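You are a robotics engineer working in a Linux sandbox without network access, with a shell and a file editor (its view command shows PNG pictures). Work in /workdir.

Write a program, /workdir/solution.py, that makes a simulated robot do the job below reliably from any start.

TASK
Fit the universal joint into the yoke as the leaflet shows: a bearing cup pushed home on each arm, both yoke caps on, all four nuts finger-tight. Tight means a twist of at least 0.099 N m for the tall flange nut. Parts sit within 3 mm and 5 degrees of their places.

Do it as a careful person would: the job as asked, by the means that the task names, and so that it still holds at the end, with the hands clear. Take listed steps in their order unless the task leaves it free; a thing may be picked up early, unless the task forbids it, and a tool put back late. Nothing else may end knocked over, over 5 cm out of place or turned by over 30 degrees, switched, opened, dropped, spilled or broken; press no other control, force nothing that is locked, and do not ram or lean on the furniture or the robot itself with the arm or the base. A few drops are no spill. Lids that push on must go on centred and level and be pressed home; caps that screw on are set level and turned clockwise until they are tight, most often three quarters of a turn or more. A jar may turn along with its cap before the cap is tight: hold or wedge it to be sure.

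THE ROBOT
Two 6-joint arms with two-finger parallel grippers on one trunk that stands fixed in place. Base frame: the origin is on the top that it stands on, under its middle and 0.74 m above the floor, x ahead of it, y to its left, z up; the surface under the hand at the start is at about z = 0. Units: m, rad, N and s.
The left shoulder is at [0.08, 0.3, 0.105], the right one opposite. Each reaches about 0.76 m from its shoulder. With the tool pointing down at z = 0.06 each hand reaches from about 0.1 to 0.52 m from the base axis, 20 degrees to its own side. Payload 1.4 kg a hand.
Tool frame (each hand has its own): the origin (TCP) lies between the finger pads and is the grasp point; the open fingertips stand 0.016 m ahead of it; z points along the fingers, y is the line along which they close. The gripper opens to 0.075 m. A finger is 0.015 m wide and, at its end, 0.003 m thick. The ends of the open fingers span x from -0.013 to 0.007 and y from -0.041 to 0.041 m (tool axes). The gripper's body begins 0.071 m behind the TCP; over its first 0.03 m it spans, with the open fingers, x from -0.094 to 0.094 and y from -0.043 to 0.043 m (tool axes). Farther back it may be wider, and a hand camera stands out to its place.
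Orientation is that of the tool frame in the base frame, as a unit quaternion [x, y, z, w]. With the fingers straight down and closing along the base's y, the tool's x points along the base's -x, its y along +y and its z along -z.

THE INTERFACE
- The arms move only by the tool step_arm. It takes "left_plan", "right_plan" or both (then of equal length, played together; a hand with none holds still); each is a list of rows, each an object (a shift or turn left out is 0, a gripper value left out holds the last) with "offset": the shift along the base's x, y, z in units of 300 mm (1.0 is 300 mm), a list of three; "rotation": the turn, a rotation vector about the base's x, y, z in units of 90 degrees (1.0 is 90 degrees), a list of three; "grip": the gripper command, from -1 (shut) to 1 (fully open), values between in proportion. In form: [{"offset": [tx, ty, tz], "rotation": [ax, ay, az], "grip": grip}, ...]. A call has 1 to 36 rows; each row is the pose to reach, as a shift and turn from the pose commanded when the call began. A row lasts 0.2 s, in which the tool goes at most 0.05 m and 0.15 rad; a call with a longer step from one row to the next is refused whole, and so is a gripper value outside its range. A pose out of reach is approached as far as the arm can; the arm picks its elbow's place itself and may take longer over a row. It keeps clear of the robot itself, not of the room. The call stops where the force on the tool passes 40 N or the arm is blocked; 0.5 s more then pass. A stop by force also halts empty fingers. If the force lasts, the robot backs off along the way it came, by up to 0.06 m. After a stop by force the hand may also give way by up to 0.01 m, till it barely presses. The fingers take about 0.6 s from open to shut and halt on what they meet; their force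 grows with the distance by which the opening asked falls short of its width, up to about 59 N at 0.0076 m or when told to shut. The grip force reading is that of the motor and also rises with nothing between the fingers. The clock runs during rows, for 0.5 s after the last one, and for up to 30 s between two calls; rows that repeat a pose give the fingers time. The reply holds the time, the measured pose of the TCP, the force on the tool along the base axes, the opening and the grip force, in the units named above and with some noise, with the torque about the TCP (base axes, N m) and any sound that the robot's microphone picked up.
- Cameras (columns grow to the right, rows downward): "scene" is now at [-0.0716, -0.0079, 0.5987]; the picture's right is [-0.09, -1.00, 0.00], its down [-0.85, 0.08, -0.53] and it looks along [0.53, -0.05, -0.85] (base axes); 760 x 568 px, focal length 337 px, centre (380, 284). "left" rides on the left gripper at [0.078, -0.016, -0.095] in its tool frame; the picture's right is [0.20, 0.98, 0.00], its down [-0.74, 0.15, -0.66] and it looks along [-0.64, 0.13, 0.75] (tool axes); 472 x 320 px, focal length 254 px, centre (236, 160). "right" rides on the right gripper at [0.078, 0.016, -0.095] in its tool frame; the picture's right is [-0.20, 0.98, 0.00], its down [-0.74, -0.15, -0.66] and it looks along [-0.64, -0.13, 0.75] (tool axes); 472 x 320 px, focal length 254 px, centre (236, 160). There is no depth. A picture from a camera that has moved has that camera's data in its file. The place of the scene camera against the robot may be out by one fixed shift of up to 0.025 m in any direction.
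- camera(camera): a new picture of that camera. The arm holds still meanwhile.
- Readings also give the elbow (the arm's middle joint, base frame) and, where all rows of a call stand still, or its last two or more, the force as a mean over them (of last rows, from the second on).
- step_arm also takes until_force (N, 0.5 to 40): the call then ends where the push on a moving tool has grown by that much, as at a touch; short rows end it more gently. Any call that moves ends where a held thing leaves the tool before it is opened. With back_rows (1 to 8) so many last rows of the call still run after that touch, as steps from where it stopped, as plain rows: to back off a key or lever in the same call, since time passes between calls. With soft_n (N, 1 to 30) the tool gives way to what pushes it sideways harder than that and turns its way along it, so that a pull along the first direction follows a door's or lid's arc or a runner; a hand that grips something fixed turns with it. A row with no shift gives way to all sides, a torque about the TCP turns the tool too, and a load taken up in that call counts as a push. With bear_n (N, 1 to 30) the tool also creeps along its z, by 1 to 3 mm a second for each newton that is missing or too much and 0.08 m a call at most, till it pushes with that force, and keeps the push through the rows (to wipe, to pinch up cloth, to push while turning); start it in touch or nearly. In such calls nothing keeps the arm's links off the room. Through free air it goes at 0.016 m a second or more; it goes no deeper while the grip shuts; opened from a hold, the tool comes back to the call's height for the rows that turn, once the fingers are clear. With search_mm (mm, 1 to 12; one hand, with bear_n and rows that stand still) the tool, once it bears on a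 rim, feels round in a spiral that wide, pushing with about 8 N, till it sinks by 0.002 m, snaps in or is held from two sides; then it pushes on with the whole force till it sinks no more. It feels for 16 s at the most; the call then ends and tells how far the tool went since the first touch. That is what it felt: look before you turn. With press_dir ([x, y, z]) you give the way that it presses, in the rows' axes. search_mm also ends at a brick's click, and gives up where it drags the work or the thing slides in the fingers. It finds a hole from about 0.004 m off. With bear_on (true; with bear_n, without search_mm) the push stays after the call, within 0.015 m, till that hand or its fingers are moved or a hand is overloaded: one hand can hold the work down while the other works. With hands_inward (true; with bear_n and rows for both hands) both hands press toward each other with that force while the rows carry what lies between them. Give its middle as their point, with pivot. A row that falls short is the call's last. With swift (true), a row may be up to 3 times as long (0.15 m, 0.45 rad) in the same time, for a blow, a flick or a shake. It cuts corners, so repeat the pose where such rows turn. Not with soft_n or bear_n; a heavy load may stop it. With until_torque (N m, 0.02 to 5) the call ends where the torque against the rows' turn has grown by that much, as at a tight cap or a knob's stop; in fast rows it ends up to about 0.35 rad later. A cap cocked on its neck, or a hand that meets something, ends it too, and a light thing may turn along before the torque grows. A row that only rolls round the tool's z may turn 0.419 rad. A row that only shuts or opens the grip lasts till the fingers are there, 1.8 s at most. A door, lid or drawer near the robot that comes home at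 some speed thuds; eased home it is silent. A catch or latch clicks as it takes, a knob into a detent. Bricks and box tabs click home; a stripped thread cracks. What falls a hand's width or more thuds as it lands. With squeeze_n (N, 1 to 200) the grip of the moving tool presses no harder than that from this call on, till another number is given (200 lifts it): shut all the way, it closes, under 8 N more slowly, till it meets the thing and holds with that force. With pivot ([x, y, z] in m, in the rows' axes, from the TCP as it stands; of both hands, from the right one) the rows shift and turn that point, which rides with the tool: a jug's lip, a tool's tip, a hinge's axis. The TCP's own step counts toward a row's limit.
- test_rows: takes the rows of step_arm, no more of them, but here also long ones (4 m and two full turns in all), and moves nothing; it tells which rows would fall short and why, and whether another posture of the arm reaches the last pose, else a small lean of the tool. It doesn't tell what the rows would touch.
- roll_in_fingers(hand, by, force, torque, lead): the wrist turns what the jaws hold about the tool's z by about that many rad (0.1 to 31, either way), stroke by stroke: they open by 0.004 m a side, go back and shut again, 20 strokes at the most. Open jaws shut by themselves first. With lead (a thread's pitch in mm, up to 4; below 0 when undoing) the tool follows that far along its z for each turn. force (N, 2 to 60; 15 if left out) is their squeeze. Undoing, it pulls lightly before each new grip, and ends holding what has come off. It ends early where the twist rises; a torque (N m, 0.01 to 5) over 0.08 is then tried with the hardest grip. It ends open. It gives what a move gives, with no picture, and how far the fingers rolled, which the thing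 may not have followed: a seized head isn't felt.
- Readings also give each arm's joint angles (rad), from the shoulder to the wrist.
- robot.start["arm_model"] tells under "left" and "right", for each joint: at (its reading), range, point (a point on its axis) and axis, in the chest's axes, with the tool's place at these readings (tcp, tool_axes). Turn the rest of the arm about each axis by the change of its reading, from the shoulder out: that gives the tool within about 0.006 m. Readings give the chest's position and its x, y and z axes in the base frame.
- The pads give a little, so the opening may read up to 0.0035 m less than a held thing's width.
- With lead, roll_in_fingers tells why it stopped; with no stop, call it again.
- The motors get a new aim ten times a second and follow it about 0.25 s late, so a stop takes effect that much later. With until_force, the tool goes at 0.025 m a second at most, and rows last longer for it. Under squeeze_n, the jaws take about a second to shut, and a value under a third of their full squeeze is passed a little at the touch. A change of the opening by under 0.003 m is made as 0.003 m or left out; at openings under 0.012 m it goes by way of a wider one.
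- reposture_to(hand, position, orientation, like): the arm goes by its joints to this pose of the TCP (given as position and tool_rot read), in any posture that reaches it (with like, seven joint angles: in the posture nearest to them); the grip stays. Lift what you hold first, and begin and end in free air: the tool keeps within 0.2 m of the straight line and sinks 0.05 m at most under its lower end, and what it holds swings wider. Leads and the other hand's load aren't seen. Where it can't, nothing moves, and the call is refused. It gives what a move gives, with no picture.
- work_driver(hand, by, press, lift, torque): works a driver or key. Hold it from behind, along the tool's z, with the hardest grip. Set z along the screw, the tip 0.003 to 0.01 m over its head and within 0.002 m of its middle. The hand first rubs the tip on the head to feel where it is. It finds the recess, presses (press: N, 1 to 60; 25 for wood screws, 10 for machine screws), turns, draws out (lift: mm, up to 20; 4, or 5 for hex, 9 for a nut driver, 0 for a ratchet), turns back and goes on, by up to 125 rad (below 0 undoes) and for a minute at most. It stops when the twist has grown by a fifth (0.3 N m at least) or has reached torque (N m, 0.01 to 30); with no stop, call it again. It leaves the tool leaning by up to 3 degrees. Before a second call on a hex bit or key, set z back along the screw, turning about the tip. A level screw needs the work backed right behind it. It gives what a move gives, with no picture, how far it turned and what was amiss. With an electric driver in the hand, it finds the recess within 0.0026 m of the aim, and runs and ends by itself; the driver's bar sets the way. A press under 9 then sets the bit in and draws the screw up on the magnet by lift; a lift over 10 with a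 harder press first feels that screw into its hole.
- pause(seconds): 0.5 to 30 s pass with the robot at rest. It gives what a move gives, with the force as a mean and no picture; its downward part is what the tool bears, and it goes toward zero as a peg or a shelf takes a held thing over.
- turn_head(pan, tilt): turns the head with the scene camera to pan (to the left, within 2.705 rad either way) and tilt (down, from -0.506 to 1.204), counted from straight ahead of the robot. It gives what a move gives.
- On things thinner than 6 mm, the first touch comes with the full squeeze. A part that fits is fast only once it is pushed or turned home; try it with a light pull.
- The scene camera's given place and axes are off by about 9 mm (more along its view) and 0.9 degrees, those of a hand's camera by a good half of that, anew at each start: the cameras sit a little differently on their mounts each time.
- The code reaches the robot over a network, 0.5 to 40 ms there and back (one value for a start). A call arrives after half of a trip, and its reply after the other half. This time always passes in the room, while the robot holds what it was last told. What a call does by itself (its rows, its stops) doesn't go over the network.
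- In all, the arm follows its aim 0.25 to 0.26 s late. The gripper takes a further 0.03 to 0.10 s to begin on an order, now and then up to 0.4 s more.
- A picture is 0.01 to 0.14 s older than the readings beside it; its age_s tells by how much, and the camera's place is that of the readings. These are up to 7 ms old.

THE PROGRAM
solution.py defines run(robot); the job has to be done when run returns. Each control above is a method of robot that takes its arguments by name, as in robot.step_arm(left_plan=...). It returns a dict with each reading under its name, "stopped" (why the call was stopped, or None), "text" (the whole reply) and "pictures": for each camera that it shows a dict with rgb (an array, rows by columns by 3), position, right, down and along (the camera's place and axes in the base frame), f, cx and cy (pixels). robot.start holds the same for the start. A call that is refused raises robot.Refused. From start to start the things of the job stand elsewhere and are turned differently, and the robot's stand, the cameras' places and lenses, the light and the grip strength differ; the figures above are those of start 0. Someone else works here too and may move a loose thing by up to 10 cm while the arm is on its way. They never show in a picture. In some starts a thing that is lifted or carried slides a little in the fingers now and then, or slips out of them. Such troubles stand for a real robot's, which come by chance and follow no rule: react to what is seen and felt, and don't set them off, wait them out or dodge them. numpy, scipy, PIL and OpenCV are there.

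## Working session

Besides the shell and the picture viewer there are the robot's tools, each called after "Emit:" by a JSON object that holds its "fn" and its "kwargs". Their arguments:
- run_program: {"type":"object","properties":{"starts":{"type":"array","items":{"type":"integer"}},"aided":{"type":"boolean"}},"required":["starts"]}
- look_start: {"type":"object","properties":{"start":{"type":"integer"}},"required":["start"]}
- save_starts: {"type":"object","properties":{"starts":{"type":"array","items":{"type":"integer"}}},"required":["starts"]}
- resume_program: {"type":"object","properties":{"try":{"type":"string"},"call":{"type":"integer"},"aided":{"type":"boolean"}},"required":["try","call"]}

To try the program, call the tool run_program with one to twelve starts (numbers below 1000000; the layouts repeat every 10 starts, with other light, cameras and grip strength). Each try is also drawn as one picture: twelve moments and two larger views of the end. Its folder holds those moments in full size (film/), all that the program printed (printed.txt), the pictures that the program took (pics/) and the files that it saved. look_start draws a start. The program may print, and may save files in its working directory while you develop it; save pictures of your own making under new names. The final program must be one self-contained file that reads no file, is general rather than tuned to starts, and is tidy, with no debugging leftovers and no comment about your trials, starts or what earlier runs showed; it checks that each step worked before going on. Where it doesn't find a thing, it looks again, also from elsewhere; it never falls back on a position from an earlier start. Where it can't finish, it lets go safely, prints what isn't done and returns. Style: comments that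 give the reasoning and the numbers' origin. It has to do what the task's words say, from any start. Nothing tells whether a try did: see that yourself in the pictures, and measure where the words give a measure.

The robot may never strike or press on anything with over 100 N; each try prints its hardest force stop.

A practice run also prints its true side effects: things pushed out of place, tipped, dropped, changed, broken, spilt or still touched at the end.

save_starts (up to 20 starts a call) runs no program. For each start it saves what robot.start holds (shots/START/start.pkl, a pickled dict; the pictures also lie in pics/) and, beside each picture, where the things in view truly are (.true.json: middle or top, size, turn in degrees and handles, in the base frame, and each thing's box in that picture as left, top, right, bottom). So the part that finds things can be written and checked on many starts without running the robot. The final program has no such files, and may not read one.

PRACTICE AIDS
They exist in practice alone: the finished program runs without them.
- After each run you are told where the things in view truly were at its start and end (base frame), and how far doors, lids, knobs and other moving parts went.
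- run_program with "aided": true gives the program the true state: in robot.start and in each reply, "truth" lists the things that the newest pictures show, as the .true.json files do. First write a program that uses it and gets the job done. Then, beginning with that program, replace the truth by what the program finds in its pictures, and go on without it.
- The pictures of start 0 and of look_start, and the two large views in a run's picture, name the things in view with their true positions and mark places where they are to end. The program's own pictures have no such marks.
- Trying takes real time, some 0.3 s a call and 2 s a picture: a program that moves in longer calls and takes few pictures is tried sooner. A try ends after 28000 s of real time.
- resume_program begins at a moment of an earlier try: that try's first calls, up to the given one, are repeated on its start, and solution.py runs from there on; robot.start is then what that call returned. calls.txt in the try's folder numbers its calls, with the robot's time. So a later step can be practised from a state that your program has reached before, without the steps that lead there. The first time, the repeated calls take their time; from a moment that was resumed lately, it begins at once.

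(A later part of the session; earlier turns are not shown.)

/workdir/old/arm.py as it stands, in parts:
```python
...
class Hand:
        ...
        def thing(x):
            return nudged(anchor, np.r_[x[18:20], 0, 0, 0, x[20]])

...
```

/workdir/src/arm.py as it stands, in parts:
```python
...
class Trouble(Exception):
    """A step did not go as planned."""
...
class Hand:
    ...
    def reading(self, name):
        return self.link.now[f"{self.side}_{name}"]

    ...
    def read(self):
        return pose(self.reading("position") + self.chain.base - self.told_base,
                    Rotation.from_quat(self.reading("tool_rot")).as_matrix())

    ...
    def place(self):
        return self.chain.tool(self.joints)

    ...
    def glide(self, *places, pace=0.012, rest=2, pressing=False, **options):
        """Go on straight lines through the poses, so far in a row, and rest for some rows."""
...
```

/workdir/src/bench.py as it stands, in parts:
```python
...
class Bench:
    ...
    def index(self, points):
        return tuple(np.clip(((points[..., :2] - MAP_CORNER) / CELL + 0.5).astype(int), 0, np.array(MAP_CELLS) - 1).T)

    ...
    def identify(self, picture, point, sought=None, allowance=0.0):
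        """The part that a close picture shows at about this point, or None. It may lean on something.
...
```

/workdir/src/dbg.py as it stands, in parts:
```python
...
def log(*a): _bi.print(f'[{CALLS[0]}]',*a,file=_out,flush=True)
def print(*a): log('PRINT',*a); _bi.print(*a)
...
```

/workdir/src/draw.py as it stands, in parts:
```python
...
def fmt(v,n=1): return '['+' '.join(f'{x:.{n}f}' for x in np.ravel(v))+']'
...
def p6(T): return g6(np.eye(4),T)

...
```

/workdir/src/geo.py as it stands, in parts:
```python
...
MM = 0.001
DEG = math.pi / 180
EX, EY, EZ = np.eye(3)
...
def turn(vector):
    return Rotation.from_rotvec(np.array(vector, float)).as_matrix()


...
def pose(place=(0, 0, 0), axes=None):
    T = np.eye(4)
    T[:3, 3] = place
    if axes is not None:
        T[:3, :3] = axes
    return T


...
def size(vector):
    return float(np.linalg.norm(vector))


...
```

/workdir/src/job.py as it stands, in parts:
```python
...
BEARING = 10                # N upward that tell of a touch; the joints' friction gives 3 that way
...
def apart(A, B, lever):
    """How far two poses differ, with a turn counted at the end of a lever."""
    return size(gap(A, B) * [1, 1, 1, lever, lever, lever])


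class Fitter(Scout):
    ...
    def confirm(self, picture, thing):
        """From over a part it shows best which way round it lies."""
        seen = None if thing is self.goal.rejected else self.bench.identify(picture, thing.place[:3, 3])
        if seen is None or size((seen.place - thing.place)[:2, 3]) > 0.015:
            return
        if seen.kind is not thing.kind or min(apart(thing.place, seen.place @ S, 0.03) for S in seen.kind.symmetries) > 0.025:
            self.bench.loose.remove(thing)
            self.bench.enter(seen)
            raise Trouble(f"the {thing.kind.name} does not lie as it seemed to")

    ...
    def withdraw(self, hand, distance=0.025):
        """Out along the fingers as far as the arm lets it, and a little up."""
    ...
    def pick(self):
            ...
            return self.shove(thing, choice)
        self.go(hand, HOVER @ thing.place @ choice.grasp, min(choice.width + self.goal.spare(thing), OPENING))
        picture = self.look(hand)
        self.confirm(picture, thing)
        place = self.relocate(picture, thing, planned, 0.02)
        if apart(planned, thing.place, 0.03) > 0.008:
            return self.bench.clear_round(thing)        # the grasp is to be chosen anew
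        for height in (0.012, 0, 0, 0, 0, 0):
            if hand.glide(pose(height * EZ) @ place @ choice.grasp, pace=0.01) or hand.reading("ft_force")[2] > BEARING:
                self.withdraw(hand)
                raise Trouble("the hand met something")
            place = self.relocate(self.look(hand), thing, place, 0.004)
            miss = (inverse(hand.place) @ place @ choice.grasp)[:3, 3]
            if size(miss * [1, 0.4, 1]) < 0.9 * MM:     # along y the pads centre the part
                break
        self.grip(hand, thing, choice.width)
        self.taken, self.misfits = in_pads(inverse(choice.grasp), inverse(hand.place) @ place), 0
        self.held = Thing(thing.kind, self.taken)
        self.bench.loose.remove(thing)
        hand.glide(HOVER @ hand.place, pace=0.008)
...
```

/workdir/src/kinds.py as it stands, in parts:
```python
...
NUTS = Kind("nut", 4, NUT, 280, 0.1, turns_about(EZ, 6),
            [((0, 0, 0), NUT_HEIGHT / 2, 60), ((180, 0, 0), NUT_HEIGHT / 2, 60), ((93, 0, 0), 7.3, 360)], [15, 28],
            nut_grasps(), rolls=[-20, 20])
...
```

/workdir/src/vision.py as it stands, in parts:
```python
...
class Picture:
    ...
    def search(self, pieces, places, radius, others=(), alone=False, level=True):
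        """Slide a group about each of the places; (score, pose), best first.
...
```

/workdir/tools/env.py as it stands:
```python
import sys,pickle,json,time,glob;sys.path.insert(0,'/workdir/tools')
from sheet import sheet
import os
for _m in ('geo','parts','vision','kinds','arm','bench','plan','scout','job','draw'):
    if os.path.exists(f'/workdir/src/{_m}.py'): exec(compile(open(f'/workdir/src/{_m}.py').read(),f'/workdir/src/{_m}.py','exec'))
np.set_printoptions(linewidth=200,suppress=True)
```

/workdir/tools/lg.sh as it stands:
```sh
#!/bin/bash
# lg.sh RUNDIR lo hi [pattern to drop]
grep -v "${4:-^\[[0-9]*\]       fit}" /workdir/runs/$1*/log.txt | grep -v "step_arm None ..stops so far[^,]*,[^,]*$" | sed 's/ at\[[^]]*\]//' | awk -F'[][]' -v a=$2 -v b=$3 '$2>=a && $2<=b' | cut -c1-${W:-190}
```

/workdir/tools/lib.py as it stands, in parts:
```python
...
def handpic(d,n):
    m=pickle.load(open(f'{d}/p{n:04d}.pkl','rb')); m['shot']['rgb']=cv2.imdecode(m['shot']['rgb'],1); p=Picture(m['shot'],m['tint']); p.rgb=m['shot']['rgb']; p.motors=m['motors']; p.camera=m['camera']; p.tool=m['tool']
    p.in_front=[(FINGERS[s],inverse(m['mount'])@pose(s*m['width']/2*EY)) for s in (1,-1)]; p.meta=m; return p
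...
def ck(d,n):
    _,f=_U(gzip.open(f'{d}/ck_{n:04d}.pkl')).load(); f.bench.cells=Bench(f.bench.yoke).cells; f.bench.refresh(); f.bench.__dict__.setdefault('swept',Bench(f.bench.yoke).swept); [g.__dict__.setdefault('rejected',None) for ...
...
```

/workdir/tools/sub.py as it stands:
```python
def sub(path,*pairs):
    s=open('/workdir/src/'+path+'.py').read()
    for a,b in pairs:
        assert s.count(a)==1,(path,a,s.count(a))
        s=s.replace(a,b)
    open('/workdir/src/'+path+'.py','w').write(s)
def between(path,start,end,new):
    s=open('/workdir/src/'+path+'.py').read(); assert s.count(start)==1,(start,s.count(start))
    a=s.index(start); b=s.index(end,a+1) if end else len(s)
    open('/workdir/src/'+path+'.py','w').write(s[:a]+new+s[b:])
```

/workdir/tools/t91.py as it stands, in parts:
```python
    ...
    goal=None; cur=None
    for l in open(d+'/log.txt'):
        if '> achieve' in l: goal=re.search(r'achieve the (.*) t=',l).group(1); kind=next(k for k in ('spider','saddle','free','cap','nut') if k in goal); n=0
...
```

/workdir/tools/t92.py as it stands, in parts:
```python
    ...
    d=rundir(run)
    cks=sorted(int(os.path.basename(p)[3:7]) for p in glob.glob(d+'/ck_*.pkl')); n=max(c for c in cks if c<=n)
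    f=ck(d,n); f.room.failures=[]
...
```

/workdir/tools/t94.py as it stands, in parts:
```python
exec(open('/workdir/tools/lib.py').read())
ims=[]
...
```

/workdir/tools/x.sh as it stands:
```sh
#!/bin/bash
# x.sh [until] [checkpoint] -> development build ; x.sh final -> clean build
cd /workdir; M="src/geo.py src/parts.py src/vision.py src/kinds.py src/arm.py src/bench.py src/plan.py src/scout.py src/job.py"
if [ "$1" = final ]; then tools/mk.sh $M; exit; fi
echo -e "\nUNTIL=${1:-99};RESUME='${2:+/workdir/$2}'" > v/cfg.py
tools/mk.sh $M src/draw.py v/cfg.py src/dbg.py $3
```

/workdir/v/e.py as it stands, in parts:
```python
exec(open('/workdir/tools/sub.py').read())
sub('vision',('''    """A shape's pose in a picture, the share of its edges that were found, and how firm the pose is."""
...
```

```bash
cd /workdir && W=190 tools/lg.sh 048_start67 560 625 | grep "turn\|fit NUT\|PRINT\|measure\|> " | head -70; cat runs/048_start67/*.txt | grep -i "nut" | tail -12 | cut -c1-200; ls runs/048_start67 | grep -v "^[dpm][0-9]\|^ck_"
```

```text
[560]    open_to 0.0220 ->  (0.0s) w=22.2 g=0.0 F=[-0.5, -1.5, 1.7] M=[-0.05, -0.03, 0.03]
[564]    glide ->  (0.0s) miss[-0.3 -0.4 1.7 0.0 -0.3 0.5] w=22.2 g=0.1 F=[-0.6, 0.1, 2.4] M=[-0.02, -0.01, 0.05]
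[565]    open_to 0 ->  (0.0s) w=12.3 g=25.7 F=[3.6, 2.5, 5.7] M=[0.02, 0.07, 0.04]
[566]    turn None by 164 w=12.0 g=29.8 F=[3.2, -0.9, 6.6] M=[0.04, 0.01, 0.04]
[567]    open_to 0.0220 ->  (0.0s) w=22.2 g=0.1 F=[-0.2, -1.1, 2.5] M=[-0.03, 0.0, -0.02]
[571]    glide ->  (0.0s) miss[0.5 1.4 1.6 0.2 -0.2 0.7] w=22.2 g=0.0 F=[-0.3, -1.5, 0.5] M=[0.0, 0.03, -0.03]
[572]    open_to 0 ->  (0.0s) w=12.3 g=29.5 F=[-2.3, -1.7, 0.1] M=[-0.02, -0.03, 0.01]
[573]    turn None by 179 w=12.0 g=29.0 F=[2.6, -0.2, 5.7] M=[0.01, -0.04, 0.03]
[574]    open_to 0.0220 ->  (0.0s) w=22.2 g=0.1 F=[0.5, -1.2, 1.6] M=[-0.08, 0.01, 0.0]
[578]    glide ->  (0.0s) miss[-0.2 -0.5 0.9 -0.0 -0.1 0.6] w=22.2 g=0.0 F=[0.2, 1.4, 1.4] M=[-0.05, 0.05, 0.04]
[579]    open_to 0 ->  (0.0s) w=12.3 g=21.9 F=[-1.1, -0.2, -0.3] M=[0.04, 0.0, -0.04]
[580]    turn None by 179 w=12.0 g=29.0 F=[2.2, 0.3, 4.8] M=[-0.09, -0.02, 0.06]
[581]    open_to 0.0220 ->  (0.0s) w=22.2 g=0.2 F=[2.8, 1.8, 0.9] M=[-0.02, 0.05, 0.05]
[585]    glide ->  (0.0s) miss[-0.1 0.4 1.4 -0.1 -0.1 0.6] w=22.2 g=0.0 F=[0.2, 1.2, 2.3] M=[-0.02, 0.02, 0.03]
[586]    open_to 0 ->  (0.0s) w=12.3 g=22.9 F=[2.0, 2.0, 5.4] M=[-0.01, 0.09, 0.0]
[587]     step_arm stopped in row 12 (right hand): the torque grew by the amount asked; the commanded pose is now the measured one ['stopped in row 12 (right hand): the torque grew by the am
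[587]    turn stopped in row 12 (right hand): the torque grew by the amount asked; the commanded pose is now the measured one by 151 w=12.0 g=29.4 F=[-3.5, -3.9, -0.7] M=[-0.01, 0.06, -0.08]
[588]    open_to 0.0220 ->  (0.0s) w=22.2 g=0.1 F=[-1.9, -1.2, -1.7] M=[0.0, 0.0, -0.03]
[592]    glide ->  (0.0s) miss[0.0 -1.0 1.6 -0.1 -0.1 0.8] w=22.2 g=0.0 F=[0.2, 0.2, 1.4] M=[-0.03, -0.03, 0.01]
[593]    open_to 0 ->  (0.0s) w=12.6 g=25.9 F=[-0.5, -2.4, 0.5] M=[0.07, 0.0, 0.0]
[594]     step_arm stopped in row 3 (right hand): the torque grew by the amount asked; the commanded pose is now the measured one ['stopped in row 3 (right hand): the torque grew by the amou
[594]    turn stopped in row 3 (right hand): the torque grew by the amount asked; the commanded pose is now the measured one by 11 w=12.3 g=28.3 F=[2.6, 3.7, 2.6] M=[-0.01, 0.01, 0.02]
[595]    open_to 0.0220 ->  (0.0s) w=22.2 g=0.1 F=[-0.8, 0.5, -0.6] M=[0.0, 0.0, 0.01]
[598] PRINT Working on the first nut: the first nut jams before it is down.
[598] > finish t=1035.8 real=2172
[598] > check t=1035.8 real=2172
[598] > visit [296.9 -73.6 111.0] nut[296.9 -73.6 95.5 -0.0 -0.0 -109.3] truth [0 0 -4] y-136.0 t0 [0.0 0.0 1000.0] t=1035.8 real=2172
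[599]    open_to 0.0750 ->  (0.0s) w=75.0 g=0.0 F=[2.0, 3.0, -0.7] M=[0.04, -0.02, 0.04]
[600]    travel ->  (0.2s) right miss[-1.4 -1.5 -0.1 -0.4 0.2 0.3] q=[30 1 95 73 -28 -68] w=75.0 g=0.1 F=[-0.5, 0.9, -0.5] M=[-0.01, -0.06, 0.03]
[601]    measure -> [297.3 -74.7 92.7 0.9 1.0 -105.2] (0.2s) off seat[1.1 0.3 -6.3] truth [0 1 -1] y-136.0 t0
[601] > screw t=1040.0 real=2180
[602]    open_to 0.0220 ->  (0.0s) w=21.9 g=0.1 F=[-0.8, 1.2, -0.8] M=[0.04, 0.02, 0.02]
[603]    travel ->  (0.2s) right miss[-1.1 0.4 0.5 0.4 0.0 0.2] q=[46 19 83 78 -0 -29] w=21.9 g=0.1 F=[-3.2, -4.6, -2.3] M=[0.08, 0.03, 0.05]
[606]    glide ->  (0.0s) miss[-0.6 -0.7 -0.1 -0.5 0.1 0.0] w=21.9 g=0.0 F=[-1.5, -2.1, -0.1] M=[-0.04, 0.03, 0.04]
[607]    open_to 0 ->  (0.0s) w=12.3 g=29.6 F=[-3.3, -3.7, -0.4] M=[0.07, -0.04, 0.01]
[608]     step_arm stopped in row 3 (right hand): the torque grew by the amount asked; the commanded pose is now the measured one ['stopped in row 3 (right hand): the torque grew by the amou
[608]    turn stopped in row 3 (right hand): the torque grew by the amount asked; the commanded pose is now the measured one by 2 w=12.3 g=29.6 F=[-5.0, -3.8, 0.7] M=[0.06, -0.08, 0.02]
[609]    open_to 0.0220 ->  (0.0s) w=22.2 g=0.0 F=[-0.7, -1.7, -1.6] M=[0.05, 0.02, -0.02]
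[613]    glide ->  (0.0s) miss[-0.3 -0.5 -0.1 -0.2 -0.0 -0.1] w=22.2 g=0.1 F=[1.4, 0.6, -0.7] M=[-0.09, 0.0, -0.03]
[614]    open_to 0 ->  (0.0s) w=12.3 g=28.2 F=[-0.9, -0.2, 0.2] M=[0.12, -0.02, -0.01]
[615]     step_arm stopped in row 3 (right hand): the torque grew by the amount asked; the commanded pose is now the measured one ['stopped in row 3 (right hand): the torque grew by the amou
[615]    turn stopped in row 3 (right hand): the torque grew by the amount asked; the commanded pose is now the measured one by 2 w=12.3 g=28.7 F=[3.4, 3.3, 1.9] M=[0.01, -0.11, 0.01]
[616]    open_to 0.0220 ->  (0.0s) w=22.2 g=0.0 F=[0.3, -0.1, 0.5] M=[-0.02, 0.0, 0.02]
[619] > achieve the second nut t=1062.0 real=2220
[619] > pick t=1062.0 real=2220
[619] > inspect [303.2 -159.5 8.0] nut 0.0000 t=1062.0 real=2220
[619] > visit [303.2 -159.5 8.0] t=1062.0 real=2220
[620]    open_to 0.0750 ->  (0.0s) w=75.0 g=0.1 F=[2.9, 2.5, 1.9] M=[-0.01, 0.02, 0.03]
[621]    travel ->  (0.3s) right miss[-0.1 0.8 1.4 -0.4 -0.2 0.2] q=[18 20 97 71 -18 -24] w=75.0 g=0.1 F=[0.0, 0.4, 1.4] M=[-0.03, 0.03, -0.04]
[622]    identify  [304.3 -156.8 8.0] nut 0.2000 -> nut[301.3 -159.1 6.5 0.0 0.0 10.2] truth [1 1 0] y-79.0 t0 (1.3s) 
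[622]    find nut [274.4 -40.3 0.0] -> nut[301.3 -159.1 6.5 0.0 0.0 10.2] truth [1 1 0] y-79.0 t0 (2.4s) 
[622]    pick nut[301.3 -159.1 6.5 0.0 0.0 10.2] truth [1 1 0] y-79.0 t0 -> Choice(0.7 right w=0.013000000000000001 short=None grasp[1.3 0.0 14.5 0.0 170.0 0.0])
[623]    open_to 0.0270 ->  (0.0s) w=27.0 g=0.1 F=[-0.4, -0.3, 0.6] M=[-0.01, -0.01, 0.01]
[624]    travel ->  (0.2s) right miss[-1.2 -0.8 0.1 0.3 0.2 0.4] q=[27 3 116 51 2 16] w=27.0 g=0.0 F=[2.4, 0.2, 2.1] M=[-0.02, 0.06, 0.06]
[625] > confirm  nut[301.3 -159.1 6.5 0.0 0.0 10.2] truth [1 1 0] y-79.0 t0 t=1074.8 real=2243
[625]    identify  [301.3 -159.1 6.5] -> nut[299.8 -159.2 6.5 0.0 0.0 8.3] truth [3 1 0] y-79.0 t0 (1.3s) 
[625]    relocate -> [299.8 -159.2 7.0 0.0 -0.3 8.3] (0.1s) truth [3 1 -0] y-79.0 t0
[972]       fit NUT 0.96 n94 [0.2 -0.2 0.2 0.2 0.1 -5.0]
[979]       fit NUT 0.99 n91 [0.2 -0.1 -0.0 0.2 0.1 -11.2]
[986]       fit NUT 0.97 n91 [0.1 -0.2 -0.2 0.2 0.3 -11.4]
[993]       fit NUT 1.00 n92 [0.1 -0.1 -0.1 0.2 0.3 -10.9]
[1000]       fit NUT 0.94 n92 [0.1 -0.1 -0.0 0.2 0.2 -10.1]
[1007]       fit NUT 0.95 n92 [0.0 -0.1 -0.0 0.2 0.2 -11.0]
[1014]       fit NUT 0.99 n91 [0.1 -0.1 0.2 0.0 0.2 -10.2]
[1021]       fit NUT 0.94 n93 [0.1 -0.1 0.2 -0.0 0.2 -9.1]
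[1028]       fit NUT 0.95 n93 [0.1 -0.2 -0.1 0.2 -0.0 -0.7]
[1034] PRINT The joint is fitted and the nuts are tight.
Working on the first nut: the first nut jams before it is down.
The joint is fitted and the nuts are tight.
calls.txt
film
film.png
log.txt
pics
printed.txt
solution.py
```

```bash
cd /workdir && cat > /tmp/e2.py <<'EOF'
exec(open('/workdir/tools/sub.py').read())
sub('job',
('''        seen = None if thing is self.goal.rejected else self.bench.identify(picture, thing.place[:3, 3])
        if seen is None or size((seen.place - thing.place)[:2, 3]) > 0.015:
''','''        seen = self.bench.identify(picture, thing.place[:3, 3], NUTS, 0.2 * (thing.kind is NUTS))
        if thing is self.goal.rejected or seen is None or size((seen.place - thing.place)[:2, 3]) > 0.015:
'''),
('''            if hand.glide(pose(height * EZ) @ place @ choice.grasp, pace=0.01) or hand.reading("ft_force")[2] > BEARING:
                self.withdraw(hand)
                raise Trouble("the hand met something")
''','''            ending = hand.glide(pose(height * EZ) @ place @ choice.grasp, pace=0.01)
            if ending or hand.reading("ft_force")[2] > BEARING:
                self.withdraw(hand)
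                raise Trouble(ending or "the hand met something")
'''))
EOF
python3 /tmp/e2.py; cat > tools/t95.py <<'EOF'
exec(open('/workdir/tools/lib.py').read())
import re
# how would confirm with an allowance judge the nut pictures of earlier runs?
n_all=n_new=0
for d in sorted(glob.glob('/workdir/runs/04[478]_start*')):
    L=open(d+'/log.txt').read().split('\n')
    cks=sorted(int(os.path.basename(p)[3:7]) for p in glob.glob(d+'/ck_*.pkl'))
    for i,l in enumerate(L):
        if '> confirm  nut' in l:
            n=int(l[1:l.index(']')]); n_all+=1
            idl=next(x for x in L[i+1:i+30] if 'identify' in x)
            if '-> nut' in idl or '-> c' in idl: continue
            f=ck(d,max(c for c in cks if c<=n)); p=handpic(d,n); v=np.array(re.search(r'nut\[(.*?)\]',l).group(1).split(),float)
            T=pose(v[:3]*MM,turn(v[3:]*DEG)); s=f.bench.identify(p,T[:3,3],NUTS,0.2)
            print(os.path.basename(d),n,l[l.index('nut'):l.index(' t=')],'axis',fmt(T[:3,2],2),'->',None if s is None else (p6(s.place),fmt(s.place[:3,2],2),round(min(apart(T,s.place@S,0.03) for S in NUTS.symmetries),3)))
print(n_all)
EOF
python3 tools/t95.py
```

```text
044_start31 589 nut[308.8 -129.9 7.6 86.1 41.4 39.3] truth [1 1 -1] y49.0 t96 axis [0.78 -0.62 -0.05] -> None
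044_start31 616 nut[75.6 -136.9 7.3 30.8 113.3 107.5] truth [0 -0 -0] y148.0 t93 axis [0.51 0.86 -0.05] -> None
044_start31 1018 nut[74.9 -137.6 7.8 23.8 112.9 102.3] truth [1 1 -1] y148.0 t93 axis [0.51 0.86 -0.06] -> None
047_start50 958 nut[411.8 -231.6 7.3 30.6 -113.5 -107.7] truth [4 3 -0] y-150.0 t94 axis [-0.50 0.86 -0.05] -> ('[413.5 -222.9 7.6 34.0 -111.0 -105.3]', '[-0.56 0.83 -0.05]', 0.009)
047_start50 963 nut[419.0 -231.0 7.3 36.6 -109.0 -103.5] truth [-3 2 -0] y-150.0 t94 axis [-0.60 0.80 -0.05] -> None
047_start50 965 nut[413.2 -237.8 7.3 39.0 -107.1 -101.7] truth [3 9 -0] y-150.0 t94 axis [-0.64 0.76 -0.05] -> None
047_start51 455 nut[283.1 -173.6 7.9 81.6 45.3 13.9] truth [2 -0 -1] y37.0 t93 axis [0.62 -0.79 -0.05] -> None
047_start51 459 nut[595.3 -257.3 6.5 0.0 0.0 14.0] truth [7 -3 1] y-17.0 t0 axis [0.00 0.00 1.00] -> ('[584.1 -262.3 6.5 0.0 0.0 14.7]', '[0.00 0.00 1.00]', 0.012)
047_start51 873 nut[316.0 -139.1 7.9 76.4 54.7 24.0] truth [2 0 -1] y52.0 t94 axis [0.78 -0.63 -0.05] -> None
047_start51 892 nut[291.8 -167.7 7.6 90.5 24.9 23.7] truth [0 -1 -1] y-147.0 t93 axis [0.51 -0.86 -0.05] -> ('[285.9 -168.0 7.6 53.9 93.5 88.8]', '[0.86 0.50 -0.05]', 0.047)
048_start60 752 nut[62.0 -65.6 7.9 82.5 -43.5 -12.0] truth [2 -7 -1] y145.0 t90 axis [-0.58 -0.81 -0.05] -> ('[61.3 -69.7 7.9 82.4 -43.5 -12.1]', '[-0.58 -0.81 -0.05]', 0.004)
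048_start60 912 nut[63.5 -70.6 8.1 78.9 -44.6 -11.4] truth [0 -3 -1] y145.0 t90 axis [-0.60 -0.80 -0.01] -> ('[60.6 -73.4 7.6 50.1 -97.3 -92.4]', '[-0.81 0.58 -0.05]', 0.047)
048_start61 1010 nut[272.5 -190.9 7.6 89.4 30.2 28.6] truth [2 -0 -1] y37.0 t93 axis [0.61 -0.79 -0.05] -> ('[268.7 -192.8 7.6 90.3 26.0 24.7]', '[0.53 -0.85 -0.05]', 0.005)
048_start70 618 nut[105.5 -98.4 7.6 35.3 110.0 104.4] truth [4 -4 -1] y-39.0 t93 axis [0.58 0.81 -0.05] -> None
048_start70 641 nut[102.5 -101.3 7.6 89.2 -30.9 -29.4] truth [7 -1 -1] y-39.0 t93 axis [-0.62 -0.78 -0.05] -> None
048_start70 788 nut[108.6 -98.1 7.6 88.8 -32.5 -30.9] truth [1 -5 -1] y-39.0 t93 axis [-0.65 -0.76 -0.05] -> ('[109.6 -99.2 7.8 86.3 -36.9 -26.1]', '[-0.64 -0.76 -0.05]', 0.004)
048_start70 809 nut[363.7 -183.7 7.3 30.4 -113.6 -107.8] truth [6 5 -0] y-149.0 t93 axis [-0.50 0.87 -0.05] -> None
048_start70 811 nut[367.6 -173.5 7.3 27.9 -115.3 -109.4] truth [2 -5 -0] y-149.0 t93 axis [-0.46 0.89 -0.05] -> None
139
```

```bash
cd /workdir && cat > /tmp/e3.py <<'EOF'
exec(open('/workdir/tools/sub.py').read())
sub('job',
('''        seen = self.bench.identify(picture, thing.place[:3, 3], NUTS, 0.2 * (thing.kind is NUTS))
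        if thing is self.goal.rejected or seen is None or size((seen.place - thing.place)[:2, 3]) > 0.015:
''','''        seen = None if thing is self.goal.rejected else self.bench.identify(picture, thing.place[:3, 3])
        if seen is None or size((seen.place - thing.place)[:2, 3]) > 0.015:
'''))
EOF
python3 /tmp/e3.py; tools/x.sh final; cat tools/mk.sh; wc solution.py; python3 -m pyflakes solution.py 2>&1 | head; python3 -c "
import time;t=time.time();import solution;print('import',time.time()-t)"; sed -n 1,205p solution.py
```

```text
#!/bin/bash
# mk.sh a.py b.py ... -> solution.py
cat "$@" > /workdir/solution.py; python3 -m py_compile /workdir/solution.py
  2533  17351 137365 solution.py
python3.13: No module named pyflakes
import 0.49822425842285156
"""Fits a universal joint into its yoke: the spider, four bearing cups, two caps and four nuts.

The arms' readings are off by some millimetres and degrees, and the fits leave less than one. So the
work goes by sight. The edges of known shapes are fitted to the hands' pictures; the yoke, which is
bolted down, is the mark from which each arm's errors are reckoned and against which a held part is
lined up. A map of the bench tells where parts may lie and where the arms have room.

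Each step is chosen from what is in the hand and in the yoke, and is checked in a picture. Thus a part
that was moved, has slid or has fallen is simply found and taken anew.
"""
import copy
import itertools
import math

import cv2
import numpy as np
from scipy import ndimage
from scipy.optimize import least_squares
from scipy.sparse.csgraph import dijkstra
from scipy.spatial import ConvexHull
from scipy.spatial.transform import Rotation

MM = 0.001
DEG = math.pi / 180
EX, EY, EZ = np.eye(3)


# ---------------------------------------------------------------- poses (4 x 4)

def turn(vector):
    return Rotation.from_rotvec(np.array(vector, float)).as_matrix()


def turn_vector(matrix):
    return Rotation.from_matrix(matrix).as_rotvec()


def pose(place=(0, 0, 0), axes=None):
    T = np.eye(4)
    T[:3, 3] = place
    if axes is not None:
        T[:3, :3] = axes
    return T


def spin(vector):
    return pose(axes=turn(vector))


def lying_at(place, yaw):
    return pose(place, turn(yaw * EZ))


def inverse(T):
    return pose(-T[:3, :3].T @ T[:3, 3], T[:3, :3].T)


def carry(T, points):
    return np.asarray(points, float) @ T[:3, :3].T + T[:3, 3]


def carry_each(poses, points):
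    return np.asarray(points, float) @ poses[..., :3, :3].swapaxes(-1, -2) + poses[..., None, :3, 3]


def gap(A, B):
    """Shift and turn (six numbers, outer axes) that take pose A to pose B."""
    return np.r_[B[:3, 3] - A[:3, 3], turn_vector(B[:3, :3] @ A[:3, :3].T)]


def nudged(T, step):
    """The pose whose gap from T is step."""
    return pose(T[:3, 3] + step[:3], turn(step[3:]) @ T[:3, :3])


def size(vector):
    return float(np.linalg.norm(vector))


def unit(vectors):
    vectors = np.asarray(vectors, float)
    return vectors / (np.linalg.norm(vectors, axis=-1, keepdims=True) + 1e-12)


def wrap(angle, period=2 * math.pi):
    return (angle + period / 2) % period - period / 2


def heading(vector):
    return math.atan2(vector[1], vector[0])


def circle(centre, axis, radius, count, arc=(0, 360)):
    """Points round an axis. Round a level axis the arc from 0 to 180 degrees is the lower half."""
    u = unit(np.cross(axis, EZ if abs(unit(axis)[2]) < 0.9 else EY))
    angles = (arc[0] + (np.arange(count)[:, None] + 0.5) / count * (arc[1] - arc[0])) * DEG
    return np.add(centre, radius * (np.cos(angles) * u + np.sin(angles) * np.cross(unit(axis), u)))


def grid(*axes):
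    return np.array(list(itertools.product(*axes)), float)


def segment_distance(points, a, b):
    along = np.clip(((points - a) * (b - a)).sum(-1, keepdims=True) / (((b - a) ** 2).sum(-1, keepdims=True) + 1e-12), 0, 1)
    return np.linalg.norm(points - a - along * (b - a), axis=-1)


def belief(shift_mm, turn_deg, axes=np.eye(3)):
    """How firmly a pose is known (inverse covariance), from its spreads along and about the axes."""
    spreads = np.r_[np.ones(3) * shift_mm * MM, np.ones(3) * turn_deg * DEG]
    both = np.kron(np.eye(2), axes)
    return both @ np.diag(spreads ** -2.0) @ both.T


# ---------------------------------------------------------------- shapes

class Shape:
    """A part as a camera sees it: edges to look for, convex pieces that hide things. Given in mm."""

    def __init__(self):
        self.points, self.tangents = np.zeros((0, 3)), np.zeros((0, 3))
        self.weights, self.radii = np.zeros(0), np.zeros(0)
        self.pieces = []        # the corners and the face planes of each
        self.planes, self.first_plane, self.corners = np.zeros((0, 4)), [], np.zeros((0, 3))
        self.reach = 0.0
        self.spots, self.spot_colours = np.zeros((0, 3)), []

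    def _edge(self, points, tangents, weight, radius=0.0):
        count = len(points)
        self.points = np.vstack([self.points, np.asarray(points) * MM])
        self.tangents = np.vstack([self.tangents, np.broadcast_to(unit(tangents), (count, 3))])
        self.weights = np.r_[self.weights, np.full(count, weight)]
        self.radii = np.r_[self.radii, np.full(count, radius * MM)]

    def line(self, a, b, count, weight=1.0, radius=0.0):
        a, b = np.array(a, float), np.array(b, float)
        self._edge(a + np.outer((np.arange(count) + 0.7) / (count + 0.4), b - a), b - a, weight, radius)

    def ring(self, centre, axis, radius, count, weight=1.0, arc=(0, 360)):
        points = circle(centre, axis, radius, count, arc)
        self._edge(points, np.cross(axis, points - centre), weight)

    def flanks(self, a, b, radius, count, weight=1.0):
        """The two outlines of a cylinder; they move round it with the eye."""
        for side in (1, -1):
            self.line(a, b, count, weight, side * radius)

    def paint(self, colour, spots):
        """Points of the surface that have a telling colour."""
        self.spots = np.vstack([self.spots, np.array(spots, float) * MM])
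        self.spot_colours += [colour] * len(spots)

    def solid(self, corners):
        corners = np.array(corners, float) * MM
        planes = np.unique(ConvexHull(corners).equations.round(7), axis=0)
        self.pieces.append((corners, planes))
        self.first_plane.append(len(self.planes))
        self.planes, self.corners = np.vstack([self.planes, planes]), np.vstack([self.corners, corners])
        self.reach = np.linalg.norm(self.corners, axis=1).max()

    def block(self, xs, ys, zs):
        self.solid(grid(xs, ys, zs))

    def rod(self, a, b, radius, end_radius=None, sides=12):
        axis = np.subtract(b, a)
        self.solid(np.vstack([circle(a, axis, radius, sides), circle(b, axis, end_radius or radius, sides)]))

    def outline(self, eye):
        """Edge points as seen from the eye (in the part's frame)."""
        to_eye = eye - self.points
        to_eye -= self.tangents * (to_eye * self.tangents).sum(1, keepdims=True)
        sine = np.clip(np.abs(self.radii) / (np.linalg.norm(to_eye, axis=1) + 1e-9), 0, 1)[:, None]
        to_eye, radii = unit(to_eye), self.radii[:, None]
        return self.points + radii * np.sqrt(1 - sine ** 2) * np.cross(self.tangents, to_eye) + np.abs(radii) * sine * to_eye

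    def hides(self, eye, points, margin):
        """Which points are behind or in a piece, grown by the margin, as seen from the eye."""
        if not len(points):
            return np.zeros(0, bool)
        depth = (points @ self.planes[:, :3].T + self.planes[:, 3] - margin).astype(np.float32)
        slope = ((eye - points) @ self.planes[:, :3].T).astype(np.float32)
        with np.errstate(divide="ignore", invalid="ignore"):
            crossing = -depth / slope
        enter = np.maximum.reduceat(np.where(slope < 0, crossing, 0), self.first_plane, axis=1)
        leave = np.minimum.reduceat(np.where(slope >= 0, crossing, 1), self.first_plane, axis=1)
        return (np.maximum(enter, 0) < np.minimum(leave, 1)).any(1)

    def distance(self, points):
        """A lower bound of each point's distance from the part, below 0 inside it."""
        points = np.ascontiguousarray(points.T, np.float32)
        nearest = np.full(points.shape[1], np.inf, np.float32)
        for corners, planes in self.pieces:
            low, high = (limit.astype(np.float32)[:, None] for limit in (corners.min(0), corners.max(0)))
            distance = np.sqrt((np.maximum(np.maximum(low - points, points - high), 0) ** 2).sum(0))
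            close = np.flatnonzero(distance <= np.maximum(nearest, 0))       # only there do the faces matter
            faces = (planes[:, :3].astype(np.float32) @ points[:, close] + planes[:, 3:].astype(np.float32)).max(0)
            distance[close] = np.where(distance[close] > 0, np.maximum(distance[close], faces), faces)
            nearest = np.minimum(nearest, distance)
        return nearest


# The measures below (mm) are those of the kit and of the gripper, taken from close pictures.
# The yoke's frame: origin on the bench under its middle, x from saddle to saddle, z up.
AXIS_HEIGHT = 66        # top of the saddles, and the height of the seated spider's arms
```

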